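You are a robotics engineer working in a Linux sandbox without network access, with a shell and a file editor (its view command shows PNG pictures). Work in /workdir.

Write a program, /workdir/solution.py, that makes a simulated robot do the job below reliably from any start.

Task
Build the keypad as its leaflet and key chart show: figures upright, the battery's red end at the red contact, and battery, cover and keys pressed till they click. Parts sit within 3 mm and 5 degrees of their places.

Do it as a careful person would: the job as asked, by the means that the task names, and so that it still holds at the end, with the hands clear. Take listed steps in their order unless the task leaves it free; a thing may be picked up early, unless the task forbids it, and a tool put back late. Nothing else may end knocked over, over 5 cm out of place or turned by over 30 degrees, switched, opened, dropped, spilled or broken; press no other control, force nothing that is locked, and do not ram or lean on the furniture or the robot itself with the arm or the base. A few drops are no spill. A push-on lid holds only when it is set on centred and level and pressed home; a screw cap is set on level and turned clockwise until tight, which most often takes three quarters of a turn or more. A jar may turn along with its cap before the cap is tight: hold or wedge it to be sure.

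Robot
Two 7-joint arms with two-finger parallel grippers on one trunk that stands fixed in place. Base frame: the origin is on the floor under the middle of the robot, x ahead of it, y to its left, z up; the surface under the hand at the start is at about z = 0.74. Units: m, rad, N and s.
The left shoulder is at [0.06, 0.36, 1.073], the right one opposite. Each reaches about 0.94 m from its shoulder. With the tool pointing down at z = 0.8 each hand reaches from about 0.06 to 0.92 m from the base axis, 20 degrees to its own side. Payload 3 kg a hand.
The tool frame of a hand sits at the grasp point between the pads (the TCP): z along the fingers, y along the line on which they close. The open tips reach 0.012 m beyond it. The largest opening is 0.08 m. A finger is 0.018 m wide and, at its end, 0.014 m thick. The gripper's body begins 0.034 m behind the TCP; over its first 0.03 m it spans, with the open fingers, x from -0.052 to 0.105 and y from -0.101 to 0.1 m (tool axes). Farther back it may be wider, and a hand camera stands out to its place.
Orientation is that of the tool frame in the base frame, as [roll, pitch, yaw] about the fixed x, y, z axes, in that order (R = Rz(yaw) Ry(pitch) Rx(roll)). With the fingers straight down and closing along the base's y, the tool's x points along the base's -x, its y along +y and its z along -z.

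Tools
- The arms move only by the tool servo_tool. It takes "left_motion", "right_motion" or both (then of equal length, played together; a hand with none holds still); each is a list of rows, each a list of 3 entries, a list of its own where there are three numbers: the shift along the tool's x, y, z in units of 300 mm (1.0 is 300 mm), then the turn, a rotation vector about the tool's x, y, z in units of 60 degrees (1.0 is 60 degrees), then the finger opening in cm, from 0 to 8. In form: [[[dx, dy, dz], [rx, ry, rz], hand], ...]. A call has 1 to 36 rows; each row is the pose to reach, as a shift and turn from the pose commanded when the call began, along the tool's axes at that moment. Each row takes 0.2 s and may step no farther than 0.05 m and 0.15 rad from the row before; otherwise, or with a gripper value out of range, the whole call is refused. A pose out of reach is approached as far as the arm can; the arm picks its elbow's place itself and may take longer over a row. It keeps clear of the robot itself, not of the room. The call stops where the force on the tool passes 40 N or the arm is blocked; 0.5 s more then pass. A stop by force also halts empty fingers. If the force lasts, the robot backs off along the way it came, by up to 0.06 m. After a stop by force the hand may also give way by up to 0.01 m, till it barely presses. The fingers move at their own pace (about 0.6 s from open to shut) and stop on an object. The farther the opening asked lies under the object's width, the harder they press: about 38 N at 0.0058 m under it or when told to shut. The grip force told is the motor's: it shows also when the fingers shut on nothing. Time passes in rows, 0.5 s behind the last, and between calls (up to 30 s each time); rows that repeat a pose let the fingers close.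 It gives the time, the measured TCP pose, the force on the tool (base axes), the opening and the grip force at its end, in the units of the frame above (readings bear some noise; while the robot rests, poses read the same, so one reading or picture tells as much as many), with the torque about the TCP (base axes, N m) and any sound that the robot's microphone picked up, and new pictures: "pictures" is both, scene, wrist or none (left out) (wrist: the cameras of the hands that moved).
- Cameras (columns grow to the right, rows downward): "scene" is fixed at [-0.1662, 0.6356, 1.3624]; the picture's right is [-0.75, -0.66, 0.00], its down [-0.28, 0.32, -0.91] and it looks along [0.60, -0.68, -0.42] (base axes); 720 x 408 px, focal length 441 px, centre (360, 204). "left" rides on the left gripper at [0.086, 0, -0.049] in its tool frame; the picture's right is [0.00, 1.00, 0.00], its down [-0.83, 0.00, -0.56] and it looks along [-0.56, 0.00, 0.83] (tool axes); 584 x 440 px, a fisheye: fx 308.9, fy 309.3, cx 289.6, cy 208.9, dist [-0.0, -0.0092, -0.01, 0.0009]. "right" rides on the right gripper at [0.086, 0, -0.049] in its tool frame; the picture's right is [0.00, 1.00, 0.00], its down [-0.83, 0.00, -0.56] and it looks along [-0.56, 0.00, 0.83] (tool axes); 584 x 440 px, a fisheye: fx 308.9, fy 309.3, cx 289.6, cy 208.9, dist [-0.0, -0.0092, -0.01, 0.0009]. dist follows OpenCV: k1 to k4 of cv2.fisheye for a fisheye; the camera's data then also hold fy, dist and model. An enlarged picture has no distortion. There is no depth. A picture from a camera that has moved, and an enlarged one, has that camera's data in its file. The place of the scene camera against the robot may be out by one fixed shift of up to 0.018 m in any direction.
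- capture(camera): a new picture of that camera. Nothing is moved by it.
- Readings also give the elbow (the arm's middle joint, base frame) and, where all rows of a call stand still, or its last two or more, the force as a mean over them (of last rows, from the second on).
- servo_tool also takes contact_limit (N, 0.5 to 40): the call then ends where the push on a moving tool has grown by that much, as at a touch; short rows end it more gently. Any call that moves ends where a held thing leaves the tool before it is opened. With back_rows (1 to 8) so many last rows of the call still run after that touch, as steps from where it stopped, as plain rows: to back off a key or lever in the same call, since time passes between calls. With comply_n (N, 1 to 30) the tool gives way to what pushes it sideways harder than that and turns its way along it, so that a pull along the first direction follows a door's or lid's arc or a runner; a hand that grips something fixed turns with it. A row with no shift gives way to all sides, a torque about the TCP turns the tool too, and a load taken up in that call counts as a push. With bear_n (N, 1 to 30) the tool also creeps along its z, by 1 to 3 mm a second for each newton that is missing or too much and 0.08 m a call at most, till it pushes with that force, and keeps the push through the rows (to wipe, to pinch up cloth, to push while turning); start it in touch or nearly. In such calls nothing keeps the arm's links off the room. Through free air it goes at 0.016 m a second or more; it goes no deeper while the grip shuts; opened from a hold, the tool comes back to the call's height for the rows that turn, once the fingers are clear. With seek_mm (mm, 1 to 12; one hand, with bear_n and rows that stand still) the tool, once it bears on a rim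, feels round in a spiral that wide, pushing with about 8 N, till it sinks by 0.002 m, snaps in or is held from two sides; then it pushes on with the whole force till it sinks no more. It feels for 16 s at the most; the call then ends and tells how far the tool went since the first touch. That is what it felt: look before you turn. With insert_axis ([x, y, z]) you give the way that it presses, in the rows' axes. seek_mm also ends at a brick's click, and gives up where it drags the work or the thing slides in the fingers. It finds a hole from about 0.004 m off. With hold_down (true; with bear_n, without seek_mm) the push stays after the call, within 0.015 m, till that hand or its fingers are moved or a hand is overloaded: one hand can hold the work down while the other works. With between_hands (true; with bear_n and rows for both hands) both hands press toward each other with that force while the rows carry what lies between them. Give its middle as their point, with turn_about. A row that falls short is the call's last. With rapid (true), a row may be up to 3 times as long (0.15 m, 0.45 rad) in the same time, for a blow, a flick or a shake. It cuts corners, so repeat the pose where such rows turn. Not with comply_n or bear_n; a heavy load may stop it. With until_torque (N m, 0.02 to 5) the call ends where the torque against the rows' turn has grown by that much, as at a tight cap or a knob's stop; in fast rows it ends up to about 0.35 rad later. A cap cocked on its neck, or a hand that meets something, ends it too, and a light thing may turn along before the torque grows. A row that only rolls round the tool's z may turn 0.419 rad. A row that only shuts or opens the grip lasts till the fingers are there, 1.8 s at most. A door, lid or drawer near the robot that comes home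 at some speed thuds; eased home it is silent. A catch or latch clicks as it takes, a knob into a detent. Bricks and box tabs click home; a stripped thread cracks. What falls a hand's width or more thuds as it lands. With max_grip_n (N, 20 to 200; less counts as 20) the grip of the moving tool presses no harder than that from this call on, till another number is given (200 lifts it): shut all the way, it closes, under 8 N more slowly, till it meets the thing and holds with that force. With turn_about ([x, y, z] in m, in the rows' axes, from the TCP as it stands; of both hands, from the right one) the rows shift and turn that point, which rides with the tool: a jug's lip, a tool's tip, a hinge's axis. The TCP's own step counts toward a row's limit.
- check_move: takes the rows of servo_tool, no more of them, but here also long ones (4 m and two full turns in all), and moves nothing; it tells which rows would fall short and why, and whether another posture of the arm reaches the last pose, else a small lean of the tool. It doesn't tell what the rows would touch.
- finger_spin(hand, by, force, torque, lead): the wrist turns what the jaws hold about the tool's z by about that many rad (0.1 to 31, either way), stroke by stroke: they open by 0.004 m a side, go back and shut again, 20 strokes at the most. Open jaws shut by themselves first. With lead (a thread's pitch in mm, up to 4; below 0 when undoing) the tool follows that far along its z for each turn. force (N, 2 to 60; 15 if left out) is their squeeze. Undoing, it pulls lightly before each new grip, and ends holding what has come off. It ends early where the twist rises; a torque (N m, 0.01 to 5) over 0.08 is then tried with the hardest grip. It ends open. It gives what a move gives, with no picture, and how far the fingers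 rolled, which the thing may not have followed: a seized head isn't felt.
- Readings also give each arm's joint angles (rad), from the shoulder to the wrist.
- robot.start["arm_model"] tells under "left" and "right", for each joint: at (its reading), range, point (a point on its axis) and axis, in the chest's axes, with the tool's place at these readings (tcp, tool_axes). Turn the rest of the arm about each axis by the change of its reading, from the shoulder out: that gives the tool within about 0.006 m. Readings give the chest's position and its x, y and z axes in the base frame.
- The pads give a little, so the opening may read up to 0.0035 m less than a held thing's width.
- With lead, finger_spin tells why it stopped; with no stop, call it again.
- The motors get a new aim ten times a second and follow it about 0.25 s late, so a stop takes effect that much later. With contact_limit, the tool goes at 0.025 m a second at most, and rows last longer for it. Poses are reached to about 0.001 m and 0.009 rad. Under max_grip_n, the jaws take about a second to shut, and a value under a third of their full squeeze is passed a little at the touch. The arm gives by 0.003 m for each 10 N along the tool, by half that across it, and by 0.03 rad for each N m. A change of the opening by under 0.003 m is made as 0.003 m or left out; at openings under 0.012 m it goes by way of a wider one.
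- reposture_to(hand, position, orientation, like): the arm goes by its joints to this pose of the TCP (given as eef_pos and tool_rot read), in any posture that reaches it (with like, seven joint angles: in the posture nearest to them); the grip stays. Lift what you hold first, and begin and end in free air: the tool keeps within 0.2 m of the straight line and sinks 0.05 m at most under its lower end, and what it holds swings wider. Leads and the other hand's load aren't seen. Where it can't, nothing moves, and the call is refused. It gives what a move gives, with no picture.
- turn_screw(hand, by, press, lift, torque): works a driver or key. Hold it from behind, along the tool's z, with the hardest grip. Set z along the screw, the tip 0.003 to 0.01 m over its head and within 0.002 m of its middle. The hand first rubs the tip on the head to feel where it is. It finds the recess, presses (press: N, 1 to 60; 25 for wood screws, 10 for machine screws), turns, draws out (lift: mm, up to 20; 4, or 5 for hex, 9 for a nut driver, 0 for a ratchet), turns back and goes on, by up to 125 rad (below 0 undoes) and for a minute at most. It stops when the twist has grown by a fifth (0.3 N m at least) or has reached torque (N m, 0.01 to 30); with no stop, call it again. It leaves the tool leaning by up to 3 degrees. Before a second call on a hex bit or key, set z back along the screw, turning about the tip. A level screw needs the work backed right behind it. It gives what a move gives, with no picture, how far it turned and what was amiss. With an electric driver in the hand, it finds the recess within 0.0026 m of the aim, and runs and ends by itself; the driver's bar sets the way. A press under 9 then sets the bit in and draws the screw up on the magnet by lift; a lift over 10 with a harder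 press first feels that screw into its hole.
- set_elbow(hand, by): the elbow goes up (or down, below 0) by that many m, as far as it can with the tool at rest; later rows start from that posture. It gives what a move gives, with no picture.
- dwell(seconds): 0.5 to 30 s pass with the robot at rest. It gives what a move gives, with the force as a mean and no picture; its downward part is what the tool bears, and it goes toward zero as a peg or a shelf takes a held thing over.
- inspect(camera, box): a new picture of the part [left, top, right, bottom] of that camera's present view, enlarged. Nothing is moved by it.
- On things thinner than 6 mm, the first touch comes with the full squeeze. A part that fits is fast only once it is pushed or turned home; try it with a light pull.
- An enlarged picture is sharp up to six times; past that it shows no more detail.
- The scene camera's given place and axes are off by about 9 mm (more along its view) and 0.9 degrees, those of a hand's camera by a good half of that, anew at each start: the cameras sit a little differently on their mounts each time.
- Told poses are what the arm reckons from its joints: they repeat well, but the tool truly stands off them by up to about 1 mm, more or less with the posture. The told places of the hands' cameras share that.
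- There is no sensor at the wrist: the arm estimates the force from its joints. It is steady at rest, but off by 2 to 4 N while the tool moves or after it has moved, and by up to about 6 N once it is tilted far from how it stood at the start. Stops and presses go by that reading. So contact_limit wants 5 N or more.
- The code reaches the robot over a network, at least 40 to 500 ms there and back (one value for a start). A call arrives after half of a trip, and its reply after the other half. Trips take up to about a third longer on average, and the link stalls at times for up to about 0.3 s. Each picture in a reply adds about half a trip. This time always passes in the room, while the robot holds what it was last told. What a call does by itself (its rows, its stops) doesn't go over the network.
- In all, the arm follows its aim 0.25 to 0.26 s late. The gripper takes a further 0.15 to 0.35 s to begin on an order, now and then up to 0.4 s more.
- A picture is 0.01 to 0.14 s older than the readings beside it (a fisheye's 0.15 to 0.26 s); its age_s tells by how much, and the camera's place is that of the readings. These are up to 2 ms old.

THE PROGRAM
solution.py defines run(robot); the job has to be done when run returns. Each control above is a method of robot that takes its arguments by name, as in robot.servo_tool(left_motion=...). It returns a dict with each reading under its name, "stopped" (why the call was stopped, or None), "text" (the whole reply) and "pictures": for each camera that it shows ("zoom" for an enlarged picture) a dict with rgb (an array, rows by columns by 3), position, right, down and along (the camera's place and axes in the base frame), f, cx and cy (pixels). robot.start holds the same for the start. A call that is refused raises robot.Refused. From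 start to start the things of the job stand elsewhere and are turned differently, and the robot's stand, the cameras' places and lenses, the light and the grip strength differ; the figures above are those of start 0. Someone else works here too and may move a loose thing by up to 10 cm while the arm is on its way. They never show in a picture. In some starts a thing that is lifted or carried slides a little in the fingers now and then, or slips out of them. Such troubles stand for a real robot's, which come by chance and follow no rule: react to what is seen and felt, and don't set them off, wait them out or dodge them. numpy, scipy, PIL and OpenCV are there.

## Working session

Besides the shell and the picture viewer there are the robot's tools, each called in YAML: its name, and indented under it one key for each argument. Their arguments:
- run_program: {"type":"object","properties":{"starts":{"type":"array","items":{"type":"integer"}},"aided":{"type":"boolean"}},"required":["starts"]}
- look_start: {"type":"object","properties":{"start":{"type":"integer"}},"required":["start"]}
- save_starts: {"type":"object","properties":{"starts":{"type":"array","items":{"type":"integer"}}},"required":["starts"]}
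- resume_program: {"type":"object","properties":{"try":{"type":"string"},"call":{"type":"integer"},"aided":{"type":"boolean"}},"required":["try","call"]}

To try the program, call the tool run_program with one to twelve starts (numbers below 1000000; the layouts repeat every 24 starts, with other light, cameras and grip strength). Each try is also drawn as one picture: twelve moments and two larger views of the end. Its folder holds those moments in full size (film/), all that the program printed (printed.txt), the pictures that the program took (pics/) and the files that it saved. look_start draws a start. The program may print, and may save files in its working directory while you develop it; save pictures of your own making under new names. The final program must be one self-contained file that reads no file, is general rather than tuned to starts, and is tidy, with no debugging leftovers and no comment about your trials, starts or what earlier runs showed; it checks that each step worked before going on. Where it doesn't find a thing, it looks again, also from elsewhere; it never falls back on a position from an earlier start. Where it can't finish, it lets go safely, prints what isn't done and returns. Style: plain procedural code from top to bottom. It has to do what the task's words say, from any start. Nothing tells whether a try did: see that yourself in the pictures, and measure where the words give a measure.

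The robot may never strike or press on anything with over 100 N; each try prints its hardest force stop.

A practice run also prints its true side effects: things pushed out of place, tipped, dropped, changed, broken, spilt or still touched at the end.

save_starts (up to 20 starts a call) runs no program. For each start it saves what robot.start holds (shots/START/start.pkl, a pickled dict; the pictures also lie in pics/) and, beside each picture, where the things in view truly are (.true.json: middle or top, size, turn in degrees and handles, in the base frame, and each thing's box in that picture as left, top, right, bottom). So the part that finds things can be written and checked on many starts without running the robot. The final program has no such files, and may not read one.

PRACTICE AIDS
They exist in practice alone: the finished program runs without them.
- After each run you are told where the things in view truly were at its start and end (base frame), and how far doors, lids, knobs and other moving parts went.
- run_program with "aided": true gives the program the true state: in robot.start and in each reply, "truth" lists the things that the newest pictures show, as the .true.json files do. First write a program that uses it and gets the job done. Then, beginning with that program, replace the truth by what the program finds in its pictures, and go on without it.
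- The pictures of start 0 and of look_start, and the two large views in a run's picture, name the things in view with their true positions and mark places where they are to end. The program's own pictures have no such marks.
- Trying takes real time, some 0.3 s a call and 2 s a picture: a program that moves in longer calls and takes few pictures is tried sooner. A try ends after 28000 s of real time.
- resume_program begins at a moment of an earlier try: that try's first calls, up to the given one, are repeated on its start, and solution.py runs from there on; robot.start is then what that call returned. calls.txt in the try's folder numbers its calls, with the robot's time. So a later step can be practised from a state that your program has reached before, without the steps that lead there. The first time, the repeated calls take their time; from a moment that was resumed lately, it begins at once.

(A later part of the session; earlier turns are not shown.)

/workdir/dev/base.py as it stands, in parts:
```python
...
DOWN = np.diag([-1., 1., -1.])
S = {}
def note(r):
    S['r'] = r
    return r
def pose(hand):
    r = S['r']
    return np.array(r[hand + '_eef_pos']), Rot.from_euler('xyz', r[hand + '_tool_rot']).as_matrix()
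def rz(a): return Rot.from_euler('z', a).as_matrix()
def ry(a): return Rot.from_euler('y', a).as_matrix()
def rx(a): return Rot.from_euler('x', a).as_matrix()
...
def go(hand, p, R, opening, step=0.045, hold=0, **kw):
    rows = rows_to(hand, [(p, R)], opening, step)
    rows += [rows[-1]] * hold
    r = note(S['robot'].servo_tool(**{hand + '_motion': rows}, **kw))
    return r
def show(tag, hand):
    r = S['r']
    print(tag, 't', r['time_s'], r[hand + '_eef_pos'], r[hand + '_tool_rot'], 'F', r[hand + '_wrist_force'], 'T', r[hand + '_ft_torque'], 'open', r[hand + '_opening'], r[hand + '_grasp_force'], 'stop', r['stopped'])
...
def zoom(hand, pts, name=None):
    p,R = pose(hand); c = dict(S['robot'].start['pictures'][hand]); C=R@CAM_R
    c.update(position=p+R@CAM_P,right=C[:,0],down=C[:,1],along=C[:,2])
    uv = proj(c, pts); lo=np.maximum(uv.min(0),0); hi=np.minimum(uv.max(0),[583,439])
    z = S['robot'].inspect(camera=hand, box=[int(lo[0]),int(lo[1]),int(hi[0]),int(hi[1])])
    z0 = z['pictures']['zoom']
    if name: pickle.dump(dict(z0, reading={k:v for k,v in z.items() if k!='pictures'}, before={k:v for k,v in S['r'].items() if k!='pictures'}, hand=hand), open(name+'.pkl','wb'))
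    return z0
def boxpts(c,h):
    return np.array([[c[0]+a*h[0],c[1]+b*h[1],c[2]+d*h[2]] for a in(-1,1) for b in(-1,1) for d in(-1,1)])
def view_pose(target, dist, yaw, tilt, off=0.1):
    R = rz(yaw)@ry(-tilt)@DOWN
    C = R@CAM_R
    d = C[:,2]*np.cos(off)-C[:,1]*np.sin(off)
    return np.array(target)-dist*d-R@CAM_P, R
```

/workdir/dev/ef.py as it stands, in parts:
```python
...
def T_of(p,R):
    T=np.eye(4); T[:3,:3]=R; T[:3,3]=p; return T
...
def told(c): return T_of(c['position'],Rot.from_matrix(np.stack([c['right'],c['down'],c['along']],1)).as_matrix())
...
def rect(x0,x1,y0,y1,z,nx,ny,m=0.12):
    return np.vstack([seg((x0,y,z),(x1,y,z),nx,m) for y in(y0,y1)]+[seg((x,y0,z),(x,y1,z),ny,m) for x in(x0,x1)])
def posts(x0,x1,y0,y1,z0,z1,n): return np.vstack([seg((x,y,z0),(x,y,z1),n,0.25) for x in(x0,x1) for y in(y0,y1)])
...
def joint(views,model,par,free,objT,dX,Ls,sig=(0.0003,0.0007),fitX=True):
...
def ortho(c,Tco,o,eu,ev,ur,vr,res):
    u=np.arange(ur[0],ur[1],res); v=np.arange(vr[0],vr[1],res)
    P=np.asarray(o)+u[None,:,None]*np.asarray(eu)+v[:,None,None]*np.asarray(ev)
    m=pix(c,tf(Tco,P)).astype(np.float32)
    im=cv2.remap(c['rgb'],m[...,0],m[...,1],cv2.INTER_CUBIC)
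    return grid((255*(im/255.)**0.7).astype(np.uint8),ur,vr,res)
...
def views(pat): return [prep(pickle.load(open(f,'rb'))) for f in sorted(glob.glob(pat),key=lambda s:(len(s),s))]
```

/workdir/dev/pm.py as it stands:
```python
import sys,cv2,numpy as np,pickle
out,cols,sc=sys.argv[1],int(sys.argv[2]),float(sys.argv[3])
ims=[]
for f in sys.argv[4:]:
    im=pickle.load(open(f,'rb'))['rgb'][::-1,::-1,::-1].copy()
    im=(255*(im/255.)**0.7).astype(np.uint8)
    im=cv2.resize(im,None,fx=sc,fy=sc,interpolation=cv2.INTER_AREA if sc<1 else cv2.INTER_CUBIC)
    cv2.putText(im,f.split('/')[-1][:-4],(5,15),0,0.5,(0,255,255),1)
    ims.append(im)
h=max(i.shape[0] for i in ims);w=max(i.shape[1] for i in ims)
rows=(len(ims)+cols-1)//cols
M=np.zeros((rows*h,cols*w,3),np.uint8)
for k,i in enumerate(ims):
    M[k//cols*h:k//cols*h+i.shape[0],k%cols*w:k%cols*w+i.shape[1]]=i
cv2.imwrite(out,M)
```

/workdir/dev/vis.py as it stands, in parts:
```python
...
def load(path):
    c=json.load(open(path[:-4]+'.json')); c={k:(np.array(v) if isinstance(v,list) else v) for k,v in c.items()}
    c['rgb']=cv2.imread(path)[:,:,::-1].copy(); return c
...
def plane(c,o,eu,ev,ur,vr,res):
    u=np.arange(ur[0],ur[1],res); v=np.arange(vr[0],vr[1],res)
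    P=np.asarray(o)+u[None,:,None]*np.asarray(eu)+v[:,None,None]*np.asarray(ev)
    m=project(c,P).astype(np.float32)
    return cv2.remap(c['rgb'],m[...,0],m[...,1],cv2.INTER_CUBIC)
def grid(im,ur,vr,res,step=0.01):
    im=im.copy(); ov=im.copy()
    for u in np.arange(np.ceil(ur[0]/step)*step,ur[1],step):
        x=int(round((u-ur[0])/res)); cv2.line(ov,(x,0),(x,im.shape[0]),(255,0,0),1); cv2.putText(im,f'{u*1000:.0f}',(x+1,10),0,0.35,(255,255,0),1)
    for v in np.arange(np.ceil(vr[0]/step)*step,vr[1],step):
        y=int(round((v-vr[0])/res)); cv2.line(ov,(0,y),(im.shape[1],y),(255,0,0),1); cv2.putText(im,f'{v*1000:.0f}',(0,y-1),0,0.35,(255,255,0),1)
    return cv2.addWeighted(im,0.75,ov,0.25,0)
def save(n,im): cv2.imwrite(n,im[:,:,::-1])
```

View /workdir/dev/m.png

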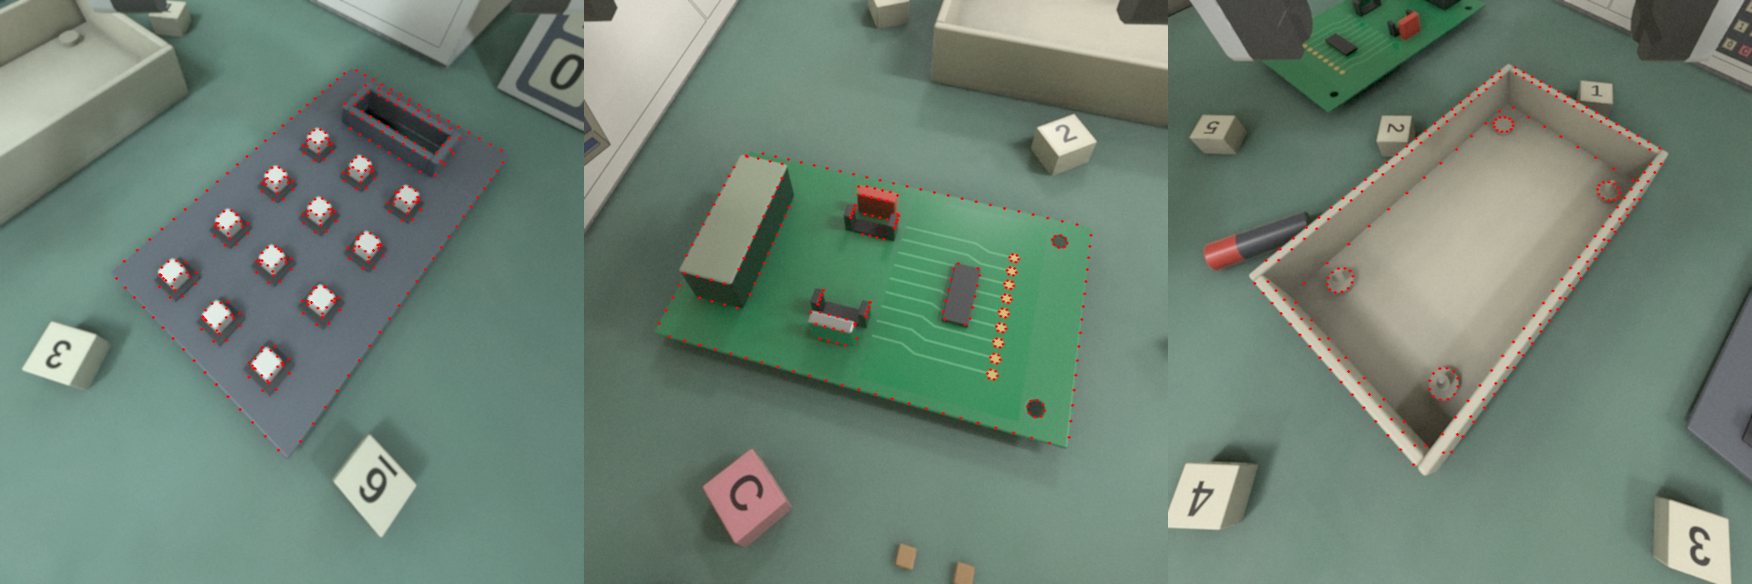

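```bash
cd /workdir; cat > dev/e4.py <<'E'
def run(robot):
    S['robot'] = robot; note(robot.start)
    go('left',[0.5,0.35,1.05],DOWN,0.08)
    h='right'
    # key eight, close views
    kc=np.array([0.62,-0.178,0.7565]); ky=np.radians(171+90-360)
    for i,(dist,yaw,tilt,off) in enumerate(((0.13,ky,0,0.0),(0.13,ky+np.pi/2,0,0.0),(0.15,ky+np.pi/2,-0.3,0.25),(0.15,ky+0.8,0,-0.1))):
        p,R=view_pose(kc,dist,yaw,tilt,off); go(h,p,R,0.08,hold=4); show('key',h); zoom(h,boxpts(kc,[0.018,0.018,0.012]),f'k_{i}')
    go(h,[0.62,-0.178,0.80],rz(ky+np.pi/2)@DOWN,0.035,hold=2)
    go(h,[0.62,-0.178,0.771],rz(ky+np.pi/2)@DOWN,0.035,hold=3); zoom(h,boxpts(kc,[0.018,0.03,0.02]),f'k_4')
    go(h,[0.62,-0.178,0.771],rz(ky+np.pi/2)@DOWN,0.0,hold=6,max_grip_n=25); show('grip',h); zoom(h,boxpts(kc,[0.018,0.03,0.02]),f'k_5')
    go(h,[0.62,-0.178,0.85],rz(ky+np.pi/2)@DOWN,0.0)
    Rs=rx(1.3)@DOWN
    go(h,[0.58,-0.05,0.98],Rs,0.0,hold=3); show('show',h); kp=pose(h)[0]+0.015*Rs[:,2]
    p,R=view_pose(kp,0.2,-np.pi/2,0.65,0.1); print(p)
    go('left',p,R,0.08,hold=4); show('look','left'); zoom('left',boxpts(kp,[0.025]*3),'k_6')
    go(h,[0.58,-0.05,0.98],rz(0.4)@Rs,0.0,hold=4); kp=pose(h)[0]+0.015*pose(h)[1][:,2]; zoom('left',boxpts(kp,[0.025]*3),'k_7')
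    go(h,[0.62,-0.178,0.85],rz(ky+np.pi/2)@DOWN,0.0)
    go(h,[0.62,-0.178,0.7712],rz(ky+np.pi/2)@DOWN,0.0,hold=2)
    go(h,[0.62,-0.178,0.7712],rz(ky+np.pi/2)@DOWN,0.04,hold=4)
    go(h,[0.62,-0.178,0.85],DOWN,0.08)
    # cover, low side views
    go(h,[0.68,-0.125,0.83],DOWN,0.08)
    go(h,[0.70,-0.125,0.79],ry(-0.4)@DOWN,0.08,hold=4); show('low',h)
    zoom(h,boxpts([0.735,-0.115,0.76],[0.01,0.058,0.015]),'c_0'); zoom(h,boxpts([0.735,-0.145,0.76],[0.01,0.025,0.015]),'c_1')
    go(h,[0.70,-0.125,0.85],DOWN,0.08)
    # cover by its window frame
    Rt=ry(-0.4)@DOWN
    go(h,[0.8735,-0.115,0.82],Rt,0.075,hold=2); show('over',h); zoom(h,boxpts([0.8735,-0.115,0.765],[0.02,0.04,0.01]),'c_2')
    go(h,[0.869,-0.115,0.7775],Rt,0.075,hold=3); show('at',h)
    go(h,[0.869,-0.115,0.7775],Rt,0.0,hold=6,max_grip_n=200); show('grip',h)
    r=go(h,[0.85,-0.115,0.85],Rt,0.0,hold=3,pictures='wrist'); show('lift',h); print([t for t in r['truth'] if 'cover' in t['name']])
    go(h,[0.58,-0.1,1.0],Rs,0.0,hold=3); show('show',h)
    p,R=pose(h); cp=p+R@Rt.T@(np.array([0.815,-0.115,0.755])-[0.869,-0.115,0.7775])
    zoom('left',boxpts(cp,[0.09,0.03,0.07]),'c_3')
    cp=p+R@Rt.T@(np.array([0.88,-0.075,0.755])-[0.869,-0.115,0.7775]);zoom('left',boxpts(cp,[0.03,0.02,0.03]),'c_4')
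    go(h,[0.7,-0.2,0.9],Rt,0.0); go(h,[0.85,-0.115,0.85],Rt,0.0); go(h,[0.869,-0.115,0.778],Rt,0.0,hold=2); go(h,[0.869,-0.115,0.778],Rt,0.078,hold=4); go(h,[0.85,-0.115,0.85],Rt,0.078)
    go(h,[0.5,-0.35,1.05],DOWN,0.08)
    h='left'
    go(h,[0.6,0.2,0.95],DOWN,0.08)
    go(h,[0.76,0.055,0.84],DOWN,0.08); go(h,[0.76,0.055,0.822],ry(-0.15)@DOWN,0.08,hold=4); zoom(h,boxpts([0.804,0.018,0.765],[0.012,0.012,0.012]),'p_0'); zoom(h,boxpts([0.804,0.055,0.77],[0.02,0.055,0.018]),'p_1')
    go(h,[0.76,0.225,0.86],DOWN,0.08)
    go(h,[0.78,0.225,0.80],ry(-0.15)@DOWN,0.08,hold=4); zoom(h,boxpts([0.827,0.225,0.768],[0.012,0.034,0.01]),'b_0')
    go(h,[0.827,0.225,0.83],rz(-np.pi/2)@DOWN,0.08,hold=4); zoom(h,boxpts([0.827,0.2,0.768],[0.016,0.012,0.01]),'b_1')
    go(h,[0.827,0.27,0.80],rz(-np.pi/2)@DOWN,0.08,hold=4); zoom(h,boxpts([0.827,0.225,0.768],[0.016,0.03,0.01]),'b_2'); zoom(h,boxpts([0.86,0.26,0.765],[0.035,0.012,0.018]),'b_3')
    go(h,[0.75,0.27,0.9],DOWN,0.08)
    bc=np.array([0.665,0.139,0.756])
    p,R=view_pose(bc,0.15,np.radians(154-270),-0.1,0.1); go(h,p,R,0.08,hold=4); zoom(h,boxpts(bc,[0.03,0.03,0.01]),'a_0')
E
cat dev/base.py dev/e4.py > solution.py
```

```text
(no output)
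```

run_program:
  starts: [0]
  aided: true

```text
start 0: the program ran to its end; ended at 93 s after 59 calls; force stops 0; side effects: none; picture: runs/007_start0/film.png
truly, at the start (base frame, m): circuit board middle [0.816, 0.225, 0.77], turned -90.0 degrees; battery cell middle [0.665, 0.139, 0.756], turned 154.0 degrees; keypad cover middle [0.815, -0.115, 0.76], turned -90.0 degrees; seven key cap middle [0.849, 0.35, 0.756], turned 116.0 degrees; eight key cap middle [0.62, -0.178, 0.756], turned 171.0 degrees; nine key cap middle [0.6, -0.06, 0.756], turned 82.0 degrees; four key cap middle [0.597, 0.061, 0.756], turned 129.0 degrees; five key cap middle [0.688, 0.22, 0.756], turned 128.0 degrees; six key cap middle [0.743, -0.193, 0.756], turned 86.0 degrees; one key cap middle [0.861, 0.062, 0.756], turned -58.0 degrees; two key cap middle [0.757, 0.137, 0.756], turned -140.0 degrees; three key cap middle [0.699, -0.079, 0.756], turned 115.0 degrees; zero key cap middle [0.588, -0.231, 0.756], turned 11.0 degrees; clear key cap middle [0.837, 0.31, 0.756], turned 145.0 degrees; total key cap middle [0.596, 0.205, 0.756], turned -62.0 degrees; peg middle [0.62, -0.32, 0.746], turned 5.0 degrees
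truly, at the end (base frame, m): circuit board middle [0.816, 0.225, 0.77], turned -90.0 degrees; battery cell middle [0.665, 0.139, 0.756], turned 154.0 degrees; keypad cover middle [0.814, -0.115, 0.76], turned -90.0 degrees; seven key cap middle [0.849, 0.35, 0.756], turned 116.0 degrees; eight key cap middle [0.62, -0.178, 0.756], turned 172.0 degrees; nine key cap middle [0.6, -0.06, 0.756], turned 82.0 degrees; four key cap middle [0.597, 0.061, 0.756], turned 129.0 degrees; five key cap middle [0.688, 0.22, 0.756], turned 128.0 degrees; six key cap middle [0.743, -0.193, 0.756], turned 86.0 degrees; one key cap middle [0.861, 0.062, 0.756], turned -58.0 degrees; two key cap middle [0.757, 0.137, 0.756], turned -140.0 degrees; three key cap middle [0.699, -0.079, 0.756], turned 115.0 degrees; zero key cap middle [0.588, -0.231, 0.756], turned 11.0 degrees; clear key cap middle [0.837, 0.31, 0.756], turned 145.0 degrees; total key cap middle [0.596, 0.205, 0.756], turned -62.0 degrees; keypad case middle [0.74, 0.055, 0.767], turned -90.0 degrees
key t 5.5 [0.6184, -0.1912, 0.8151] [3.14, 0.0, 1.411] F [-0.3, -1.8, 0.9] T [0.33, 0.02, -0.01] open 0.0801 0.0 stop None
key t 9.5 [0.6322, -0.1795, 0.8149] [-3.138, 0.0, 2.99] F [1.7, -3.6, -1.2] T [0.35, -0.03, -0.09] open 0.0801 0.1 stop None
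key t 11.8 [0.6798, -0.1875, 0.834] [-3.142, -0.3, 2.977] F [1.2, -2.6, 0.4] T [0.16, 0.09, -0.24] open 0.0801 0.0 stop None
key t 14.6 [0.6137, -0.1698, 0.8228] [3.14, -0.003, 2.22] F [0.5, -2.7, -0.1] T [0.41, -0.02, -0.21] open 0.0801 0.1 stop None
grip t 20.8 [0.6198, -0.1777, 0.7709] [-3.138, 0.004, 2.982] F [1.6, -2.4, -0.2] T [0.33, 0.25, 0.0] open 0.0176 22.3 stop None
show t 25.4 [0.5802, -0.05, 0.9801] [1.84, -0.003, 3.138] F [1.3, -2.8, -1.0] T [0.18, 0.0, 0.34] open 0.0176 23.1 stop None
[0.5802     0.04874369 1.07113816]
look t 29.2 [0.5806, 0.049, 1.0709] [-3.141, 0.646, 1.571] F [3.7, -1.2, -1.3] T [-0.02, 0.26, -0.01] open 0.0801 0.0 stop None
low t 41.8 [0.7006, -0.1254, 0.7901] [-3.14, 0.402, 3.138] F [-0.5, -3.0, -0.2] T [0.25, -0.14, 0.09] open 0.0795 0.1 stop None
over t 45.3 [0.8727, -0.1151, 0.8189] [3.141, 0.398, -3.142] F [-0.8, -2.4, 0.4] T [0.37, -0.15, 0.09] open 0.0745 0.1 stop None
at t 47.0 [0.8694, -0.115, 0.7781] [3.14, 0.398, 3.14] F [2.7, -1.4, 0.1] T [0.29, 0.14, -0.05] open 0.0745 0.1 stop None
grip t 49.0 [0.8693, -0.1149, 0.7779] [-3.138, 0.403, -3.14] F [1.8, -1.2, -1.2] T [0.15, -0.04, 0.02] open 0.0571 38.4 stop None
lift t 50.7 [0.8495, -0.1158, 0.8493] [-3.14, 0.4, -3.141] F [0.0, -1.7, -1.0] T [0.11, -0.05, -0.07] open 0.0571 37.8 stop None
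[{'name': 'keypad cover', 'centre': [0.795, -0.116, 0.832], 'size': [0.104, 0.172, 0.022], 'yaw': -90.0, 'tilt': 0, 'foot_top_z': [0.82, 0.843]}]
show t 54.0 [0.5809, -0.0996, 1.0006] [1.838, -0.002, -3.138] F [0.1, -1.6, -2.7] T [0.39, -0.06, 0.08] open 0.0571 37.3 stop None
```

```bash
cd /workdir/dev; P=../runs/007_start0; python3 pm.py m.png 5 0.65 $P/k_[0-7].pkl $P/c_?.pkl $P/p_?.pkl $P/b_?.pkl $P/a_0.pkl
```

```text
(no output)
```

View /workdir/dev/m.png

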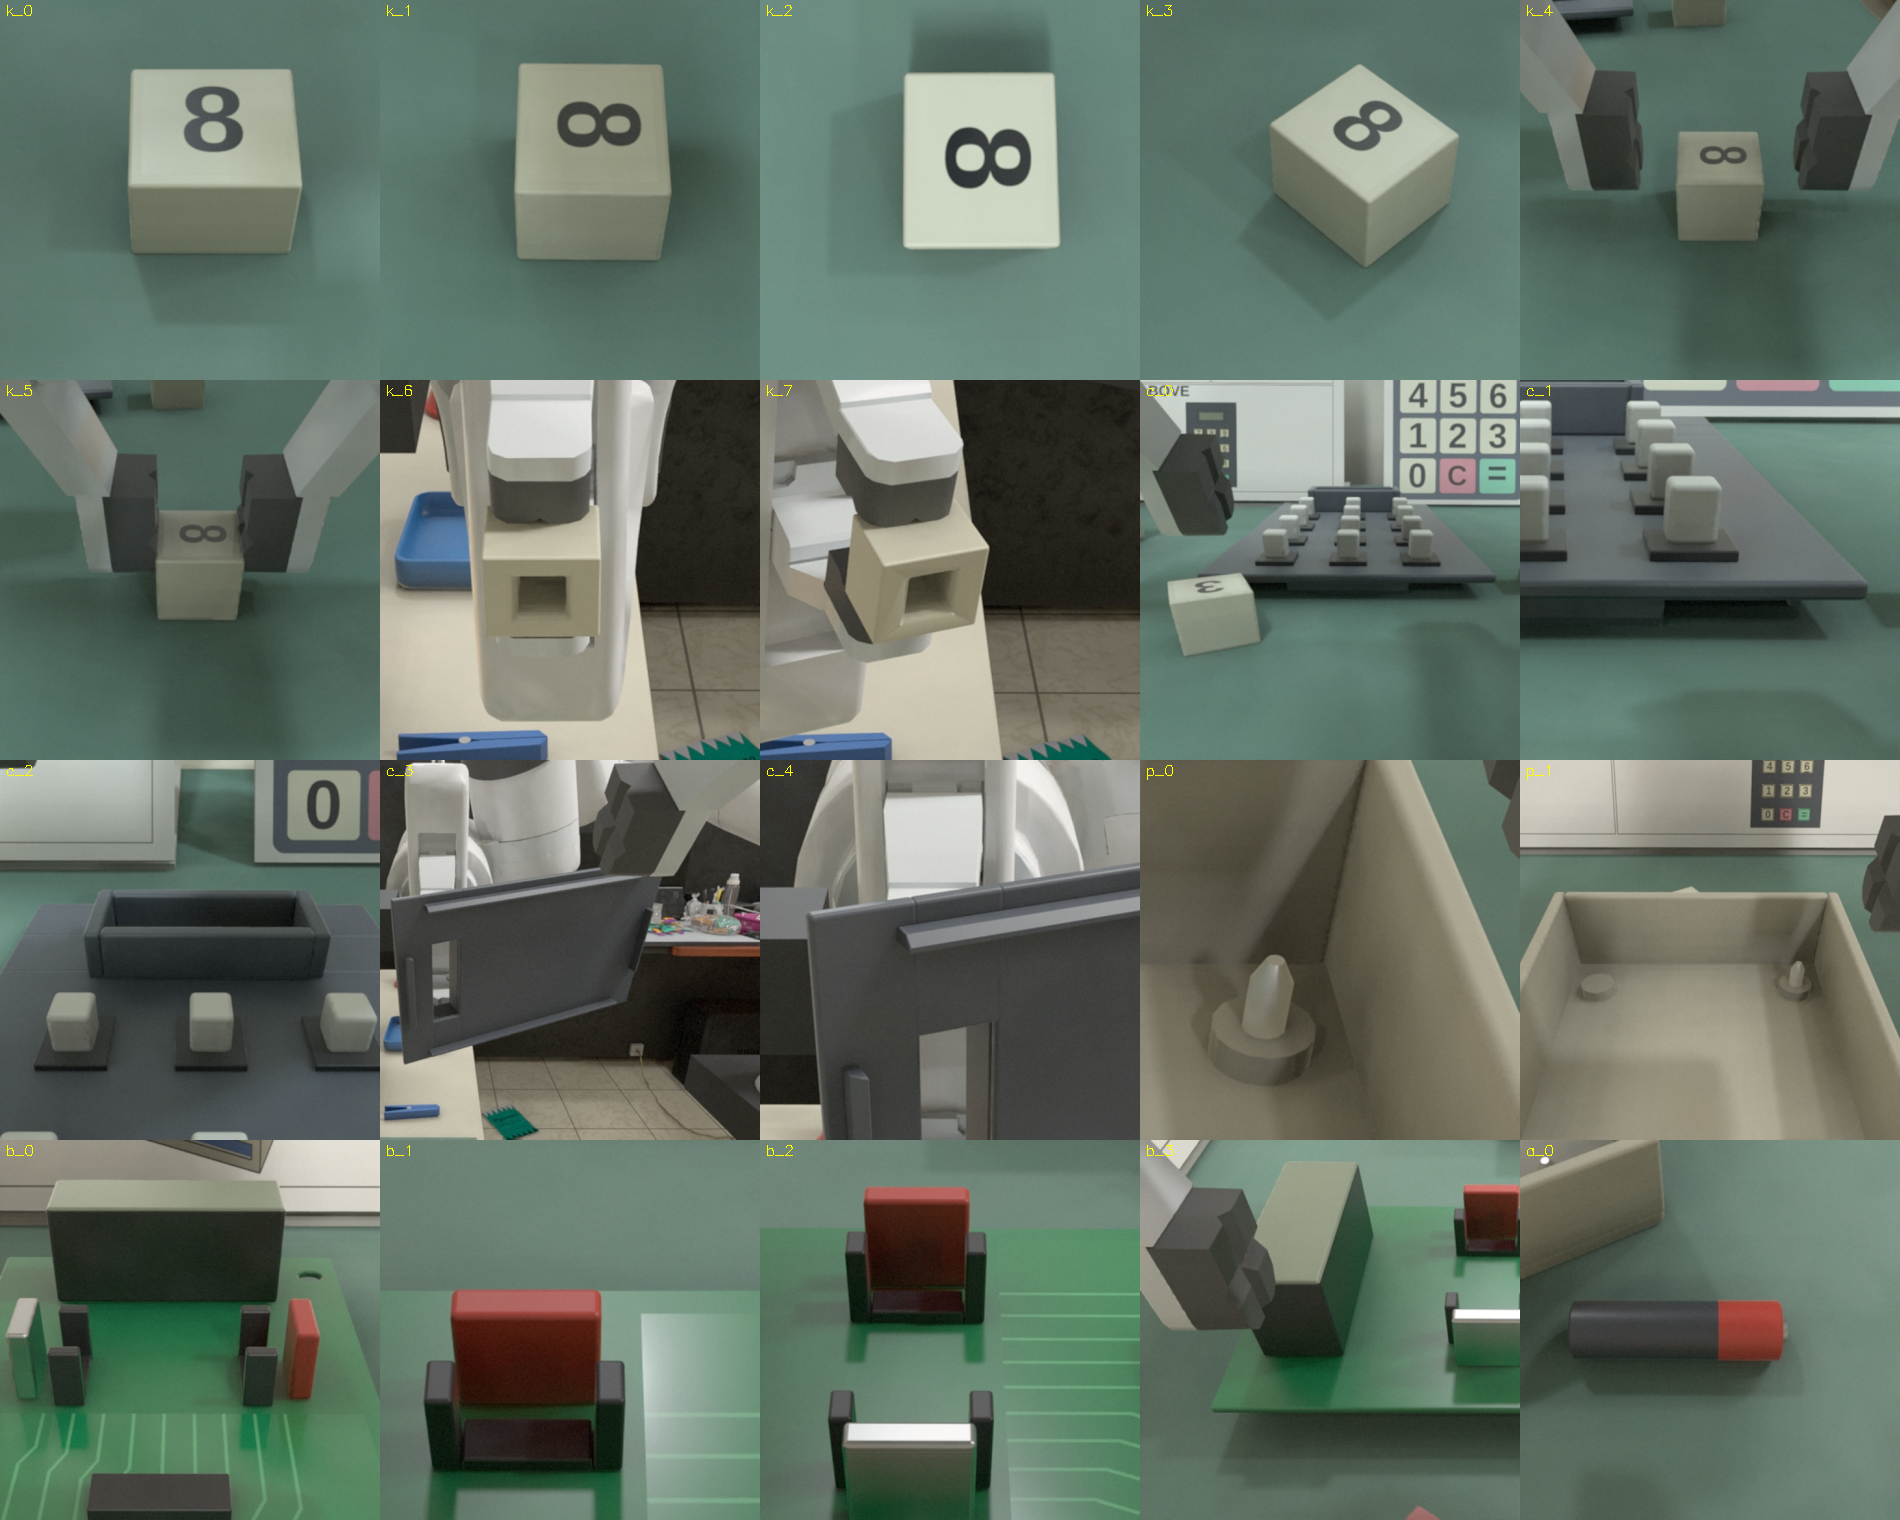

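```bash
cd /workdir/dev; cat > t.py <<'E'
from ef import *
np.set_printoptions(suppress=True,linewidth=150)
mm=lambda **k:{a:b/1000 for a,b in k.items()}
def cover(p):
    g=type('o',(),p); E=[rect(-0.0858,0.0858,-0.0518,0.0518,g.zt,24,16,0.04)]; B=[[-0.086,0.086,-0.052,0.052,g.zt-0.003,g.zt]]
    for i in range(4):
        for j in(-1,0,1):
            x,y=g.x0-i*g.px,j*g.py
            E+=[rect(x-g.s,x+g.s,y-g.s,y+g.s,g.zs,2,2,0.35),posts(x-g.s2,x+g.s2,y-g.s2,y+g.s2,g.zb+0.001,g.zs-0.001,2),rect(x-g.b,x+g.b,y-g.b,y+g.b,g.zb,2,2,0.25)]
            B+=[[x-g.s,x+g.s,y-g.s,y+g.s,g.zt,g.zs],[x-g.b,x+g.b,y-g.b,y+g.b,g.zt,g.zb]]
    E+=[rect(g.w0,g.w1,-g.wy,g.wy,g.wz,3,8),rect(g.w0,g.w1,-g.wy,g.wy,g.zt,3,8),rect(g.w0+g.wt,g.w1-g.wt,-g.wy+g.wt,g.wy-g.wt,g.wz,3,8)]
    B+=[[g.w0,g.w1,-g.wy,g.wy,g.zt,g.wz-0.0002]]
    return np.vstack(E),B
V=views('../runs/006_start0/v_cover*.pkl'); X=pickle.load(open('XR.pkl','rb'))
par=mm(hx=86,hy=52,zt=10,x0=24.5,px=31,py=27,s=3.9,s2=3.9,zb=11.3,zs=20.3,b=7,w0=46.5,w1=70.5,wy=29,wz=21.8,wt=4)
p,X,O,Ts=joint(V,cover,par,[k for k in par if k not in('wz','hx','hy')],T_of([0.815,-0.115,0.749],np.eye(3)),X,[8,6,4,3,3,2])
XR=X
V2=views('../runs/007_start0/c_[012].pkl')
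p2,X,O,Ts=joint(V2,cover,p,['zt','zb','zs','s','s2','b','x0','w0','w1','wy','wt'],O,X,[14,10,6,4,3],fitX=False)
r=0.0001
ims=[ortho(V2[1],Ts[1],[-0.0725,0,0],[0,-1,0],[0,0,-1],(0.01,0.056),(-0.028,0.004),r*.75),ortho(V2[2],Ts[2],[0.0465,0,0],[0,-1,0],[0,0,-1],(-0.034,0.034),(-0.028,0.004),r*.75)]
save('m.png',np.hstack(ims))
def key(p):
    g=type('o',(),p)
    return np.vstack([rect(-g.hx,g.hx,-g.hy,g.hy,g.z,8,8),rect(-g.bx,g.bx,-g.by,g.by,0,8,8),posts(-g.cx,g.cx,-g.cy,g.cy,0,g.z,6)]),[[-g.hx,g.hx,-g.hy,g.hy,0,g.z]]
V=views('../runs/007_start0/k_[0-3].pkl'); par=mm(hx=9,hy=10,bx=9,by=10,cx=9,cy=10,z=15)
p,X,O,Ts=joint(V,key,par,list(par),T_of([0.62,-0.178,0.749],Rot.from_euler('z',261,degrees=True).as_matrix()),XR,[30,20,10,6,4,3],fitX=False)
pickle.dump(XR,open('XR.pkl','wb'))
E
time python3 t.py
```

```text
rms px [0.29, 0.19, 0.26, 0.27, 0.2, 0.36, 0.28] [377, 379, 381, 377, 380, 358, 361]
X [ 5.41 -5.1   0.09] [-0.868 -0.433  0.234] obj [ 815.18 -115.97  749.43] [-0.049 -0.098 -0.417]
[[ 0.07 -0.13 -0.14 -0.02  0.02 -0.02]
 [-0.12 -0.08 -0.1   0.01  0.    0.  ]
 [-0.   -0.18  0.01 -0.01 -0.04 -0.01]
 [ 0.06  0.12  0.    0.01  0.    0.  ]
 [ 0.22 -0.08 -0.34  0.   -0.    0.04]
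 [-0.11  0.11  0.63 -0.    0.02 -0.01]
 [-0.12  0.25 -0.05  0.   -0.   -0.01]]
{'zt': 9.18, 'x0': 23.87, 'px': 30.99, 'py': 26.98, 's': 4.08, 's2': 3.88, 'zb': 10.09, 'zs': 20.18, 'b': 7.19, 'w0': 46.14, 'w1': 70.2, 'wy': 29.1, 'wt': 4.23}
rms px [0.49, 0.47, 0.52] [322, 151, 118]
X [ 5.41 -5.1   0.09] [-0.868 -0.433  0.234] obj [ 814.26 -115.99  749.72] [ 0.103 -0.226 -0.348]
[[ 0.03 -0.45  0.31 -0.    0.02 -0.  ]
 [ 0.08 -0.49  0.24  0.02 -0.02  0.01]
 [-0.11  0.94 -0.55 -0.01 -0.   -0.01]]
{'zt': 8.86, 'zb': 9.15, 'zs': 19.91, 's': 4.12, 's2': 3.98, 'b': 6.9, 'x0': 25.72, 'w0': 48.22, 'w1': 72.03, 'wy': 29.32, 'wt': 4.25}
rms px [0.11, 0.13, 0.24, 0.16] [59, 60, 66, 66]
X [ 5.41 -5.1   0.09] [-0.868 -0.433  0.234] obj [ 620.25 -178.61  750.54] [  0.206  -0.073 -99.508]
[[-0.37  0.16  0.09  0.01  0.   -0.01]
 [ 0.02 -0.16  0.27  0.   -0.01  0.01]
 [ 0.03 -0.28  0.02  0.01 -0.01  0.  ]
 [ 0.32  0.27 -0.38 -0.02  0.02 -0.  ]]
{'hx': 9.03, 'hy': 10.03, 'bx': 9.34, 'by': 10.27, 'cx': 8.99, 'cy': 9.99, 'z': 13.98}
real	0m18.531s
user	0m28.250s
sys	0m0.164s
```

View /workdir/dev/m.png

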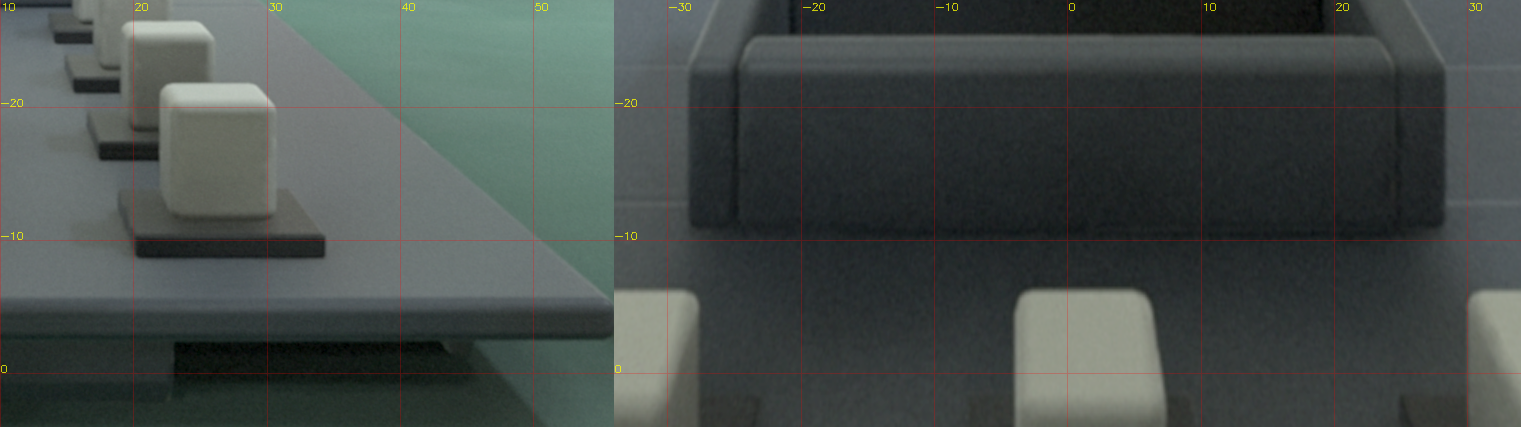

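```bash
cd /workdir; python3 - <<'E'
import json,pickle,numpy as np
for s in range(24):
    T={}
    for c in('left','right','scene'):
        for t in json.load(open(f'/workdir/shots/{s}/pics/000_{c}.true.json'))['things']: T[t['name']]=t
    b=np.array(T['circuit board']['centre'])-[0.076,0.17,0]
    for k,t in T.items():
        rel=(np.array(t['centre'])-b)[:2].round(3)
        if k!='peg' and k!='circuit board' and (t['tilt'] or abs(t['foot_top_z'][0]-0.749)>0.0005 or abs(rel[1])>0.295 or rel[0]<-0.175): print(s,k,rel,t['centre'],t['yaw'],t['tilt'],t['foot_top_z'])
E
cat > dev/e5.py <<'E'
def run(robot):
    S['robot'] = robot; note(robot.start)
    seen={}
    def rec(r,n):
        for t in r.get('truth',[]):
            if 'key cap' not in t['name']: seen[(t['name'],tuple(t['centre']))]=t
        for k,c in r['pictures'].items(): pickle.dump(c,open(f'w_{n}_{k}.pkl','wb'))
    rec(go('right',[0.6,-0.35,1.05],DOWN,0.08,hold=3,pictures='wrist'),0)
    rec(go('right',[0.78,-0.30,0.9],DOWN,0.08,hold=3,pictures='wrist'),1)
    rec(go('right',[0.65,-0.25,0.83],rz(-1)@DOWN,0.08,hold=3,pictures='wrist'),2)
    go('right',[0.5,-0.35,1.05],DOWN,0.08)
    rec(go('left',[0.7,0.4,1.05],DOWN,0.08,hold=3,pictures='wrist'),3)
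    rec(go('left',[0.75,0.45,0.95],DOWN,0.08,hold=3,pictures='wrist'),4)
    rec(go('left',[0.70,0.30,0.84],rz(1.2)@DOWN,0.08,hold=3,pictures='wrist'),5)
    rec(go('left',[0.80,0.25,0.86],rz(1.57)@DOWN,0.08,hold=3,pictures='wrist'),6)
    rec(go('left',[0.75,0.4,0.95],rz(-0.8)@DOWN,0.08,hold=3,pictures='wrist'),7)
    rec(go('left',[0.7,0.3,0.86],DOWN,0.08,hold=3,pictures='wrist'),8)
    rec(go('left',[0.71,0.27,0.785],ry(-0.35)@DOWN,0.08,hold=3,pictures='wrist'),9)
    zoom('left',boxpts([0.75,0.225,0.757],[0.01,0.05,0.015]),'u_0')
    go('left',[0.7,0.3,0.9],DOWN,0.08)
    for t in seen.values(): print(t)
E
cat dev/base.py dev/e5.py > solution.py
```

```text
1 total key cap [-0.155  0.342] [0.635, 0.497, 0.75] -47.0 90 [0.74, 0.76]
2 two key cap [-0.104  0.297] [0.636, 0.152, 0.756] -85.0 0 [0.749, 0.764]
2 total key cap [0.067 0.31 ] [0.807, 0.165, 0.756] -16.0 0 [0.749, 0.764]
3 battery cell [0.086 0.3  ] [0.826, 0.355, 0.756] 35.0 0 [0.749, 0.763]
4 battery cell [-0.157  0.338] [0.583, 0.343, 0.752] 60.0 143 [0.737, 0.766]
5 clear key cap [-0.087  0.298] [0.653, 0.253, 0.756] -23.0 0 [0.749, 0.764]
7 eight key cap [-0.108 -0.313] [0.632, -0.258, 0.756] 82.0 0 [0.749, 0.764]
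9 three key cap [-0.141 -0.306] [0.599, -0.151, 0.756] 12.0 0 [0.749, 0.764]
9 clear key cap [0.127 0.296] [0.867, 0.451, 0.756] 48.0 0 [0.749, 0.764]
13 seven key cap [-0.044  0.308] [0.696, 0.463, 0.756] -150.0 0 [0.749, 0.764]
13 two key cap [0.111 0.301] [0.851, 0.456, 0.756] 5.0 0 [0.749, 0.764]
13 zero key cap [-0.158 -0.318] [0.582, -0.163, 0.756] 85.0 0 [0.749, 0.764]
14 five key cap [-0.134  0.309] [0.606, 0.264, 0.756] 30.0 0 [0.749, 0.764]
15 five key cap [-0.16   0.327] [0.58, 0.482, 0.753] 38.0 31 [0.74, 0.767]
16 battery cell [0.009 0.235] [0.749, 0.39, 0.756] 137.0 176 [0.749, 0.763]
17 eight key cap [-0.146 -0.304] [0.594, -0.249, 0.756] 22.0 0 [0.749, 0.764]
17 total key cap [0.078 0.301] [0.818, 0.356, 0.756] -98.0 0 [0.749, 0.764]
18 total key cap [-0.036  0.304] [0.704, 0.359, 0.756] -129.0 0 [0.749, 0.764]
19 seven key cap [0.098 0.304] [0.838, 0.409, 0.756] 31.0 0 [0.749, 0.764]
19 four key cap [-0.168 -0.296] [0.572, -0.191, 0.756] 40.0 0 [0.749, 0.764]
20 one key cap [-0.15   0.344] [0.59, 0.199, 0.749] -163.0 90 [0.74, 0.758]
20 total key cap [0.071 0.305] [0.811, 0.16, 0.756] -141.0 0 [0.749, 0.764]
21 battery cell [0.076 0.284] [0.816, 0.289, 0.756] -41.0 72 [0.747, 0.765]
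21 nine key cap [-0.125 -0.302] [0.615, -0.297, 0.756] 85.0 0 [0.749, 0.764]
21 one key cap [-0.108  0.314] [0.632, 0.319, 0.756] 177.0 0 [0.749, 0.764]
23 seven key cap [-0.154  0.315] [0.586, 0.47, 0.756] 149.0 0 [0.749, 0.764]
```

run_program:
  starts: [0]
  aided: true

```text
start 0: the program ran to its end; ended at 30 s after 13 calls; force stops 0; side effects: none; picture: runs/008_start0/film.png
truly, at the start (base frame, m): circuit board middle [0.816, 0.225, 0.77], turned -90.0 degrees; battery cell middle [0.665, 0.139, 0.756], turned 154.0 degrees; keypad cover middle [0.815, -0.115, 0.76], turned -90.0 degrees; seven key cap middle [0.849, 0.35, 0.756], turned 116.0 degrees; eight key cap middle [0.62, -0.178, 0.756], turned 171.0 degrees; nine key cap middle [0.6, -0.06, 0.756], turned 82.0 degrees; four key cap middle [0.597, 0.061, 0.756], turned 129.0 degrees; five key cap middle [0.688, 0.22, 0.756], turned 128.0 degrees; six key cap middle [0.743, -0.193, 0.756], turned 86.0 degrees; one key cap middle [0.861, 0.062, 0.756], turned -58.0 degrees; two key cap middle [0.757, 0.137, 0.756], turned -140.0 degrees; three key cap middle [0.699, -0.079, 0.756], turned 115.0 degrees; zero key cap middle [0.588, -0.231, 0.756], turned 11.0 degrees; clear key cap middle [0.837, 0.31, 0.756], turned 145.0 degrees; total key cap middle [0.596, 0.205, 0.756], turned -62.0 degrees; peg middle [0.62, -0.32, 0.746], turned 5.0 degrees
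truly, at the end (base frame, m): circuit board middle [0.816, 0.225, 0.77], turned -90.0 degrees; battery cell middle [0.665, 0.139, 0.756], turned 154.0 degrees; keypad cover middle [0.815, -0.115, 0.76], turned -90.0 degrees; seven key cap middle [0.849, 0.35, 0.756], turned 116.0 degrees; eight key cap middle [0.62, -0.178, 0.756], turned 171.0 degrees; nine key cap middle [0.6, -0.06, 0.756], turned 82.0 degrees; four key cap middle [0.597, 0.061, 0.756], turned 129.0 degrees; five key cap middle [0.688, 0.22, 0.756], turned 128.0 degrees; six key cap middle [0.743, -0.193, 0.756], turned 86.0 degrees; one key cap middle [0.861, 0.062, 0.756], turned -58.0 degrees; two key cap middle [0.757, 0.137, 0.756], turned -140.0 degrees; three key cap middle [0.699, -0.079, 0.756], turned 115.0 degrees; zero key cap middle [0.588, -0.231, 0.756], turned 11.0 degrees; clear key cap middle [0.837, 0.31, 0.756], turned 145.0 degrees; total key cap middle [0.596, 0.205, 0.756], turned -62.0 degrees; peg middle [0.62, 0.42, 0.746], turned -6.0 degrees
{'name': 'circuit board', 'centre': [0.816, 0.225, 0.77], 'size': [0.088, 0.15, 0.023], 'yaw': -90.0, 'tilt': 0, 'foot_top_z': [0.759, 0.782]}
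{'name': 'battery cell', 'centre': [0.665, 0.139, 0.756], 'size': [0.05, 0.014, 0.014], 'yaw': 154.0, 'tilt': 0, 'foot_top_z': [0.749, 0.763]}
{'name': 'keypad cover', 'centre': [0.815, -0.115, 0.76], 'size': [0.104, 0.172, 0.022], 'yaw': -90.0, 'tilt': 0, 'foot_top_z': [0.749, 0.771]}
{'name': 'peg', 'centre': [0.62, -0.32, 0.746], 'size': [0.072, 0.017, 0.012], 'yaw': 5.0, 'tilt': 0, 'foot_top_z': [0.74, 0.752]}
{'name': 'folded orange t-shirt', 'centre': [0.803, -0.376, 0.771], 'size': [0.189, 0.229, 0.021], 'yaw': -89.0, 'tilt': 0, 'foot_top_z': [0.761, 0.782]}
{'name': 'orange t-shirt', 'centre': [0.777, 0.494, 0.777], 'corners': [[0.79, 0.397, 0.757], [0.89, 0.529, 0.751], [0.775, 0.58, 0.745], [0.691, 0.446, 0.75]], 'top_z': 0.856, 'own_corners': [[0.785, 0.428, 0.745], [0.781, 0.476, 0.745], [0.877, 0.528, 0.745], [0.706, 0.44, 0.745]], 'lies_open': 0.19, 'neck': [0.79, 0.57, 0.746]}
{'name': 'peg', 'centre': [0.62, 0.42, 0.746], 'size': [0.072, 0.017, 0.012], 'yaw': -6.0, 'tilt': 0, 'foot_top_z': [0.74, 0.752]}
{'name': 'keypad case', 'centre': [0.74, 0.055, 0.767], 'size': [0.104, 0.172, 0.036], 'yaw': -90.0, 'tilt': 0, 'foot_top_z': [0.749, 0.785]}
```

```bash
cd /workdir/dev; cat > t.py <<'E'
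from ef import *
import vis
XL,XR=[pickle.load(open(f,'rb')) for f in('XL.pkl','XR.pkl')]
def cal(c,X):
    T=told(c)@X; c=dict(c); c.update(position=T[:3,3],right=T[:3,0],down=T[:3,1],along=T[:3,2]); c['rgb']=(255*(c['rgb']/255.)**0.7).astype(np.uint8); return c
P='../runs/008_start0/'
L=lambda n,h:cal(pickle.load(open(P+f'w_{n}_{h}.pkl','rb')),XL if h=='left' else XR)
r=0.001
ur,vr=(-0.55,0.02),(-0.3,0.22)
a=grid(vis.plane(L(3,'left'),[0.74,0.055,0.749],[0,-1,0],[-1,0,0],ur,vr,r),ur,vr,r,0.05)
ur=(0.0,0.5)
b=grid(vis.plane(L(0,'right'),[0.74,0.055,0.749],[0,-1,0],[-1,0,0],ur,vr,r),ur,vr,r,0.05)
ur,vr=(-0.12,0.3),(-0.16,0.02);r=0.0006
c=grid(vis.plane(L(6,'left'),[0.74,0.395,0.749],[1,0,0],[0,0,-1],ur,vr,r),ur,vr,r,0.02)
d=cv2.resize(pickle.load(open(P+'u_0.pkl','rb'))['rgb'][::-1,::-1][150:450],None,fx=1,fy=1)
M=np.zeros((820,1290,3),np.uint8); M[:520,:1070]=np.hstack([a,b])[:520,:1070]; M[520:820,:700]=c[:300,:700]; M[520:820,700:1284]=(255*(d/255.)**0.6)
save('m.png',M)
E
python3 t.py; python3 pm.py m2.png 3 0.8 ../runs/008_start0/w_{4,5,7}_left.pkl
```

```text
(no output)
```

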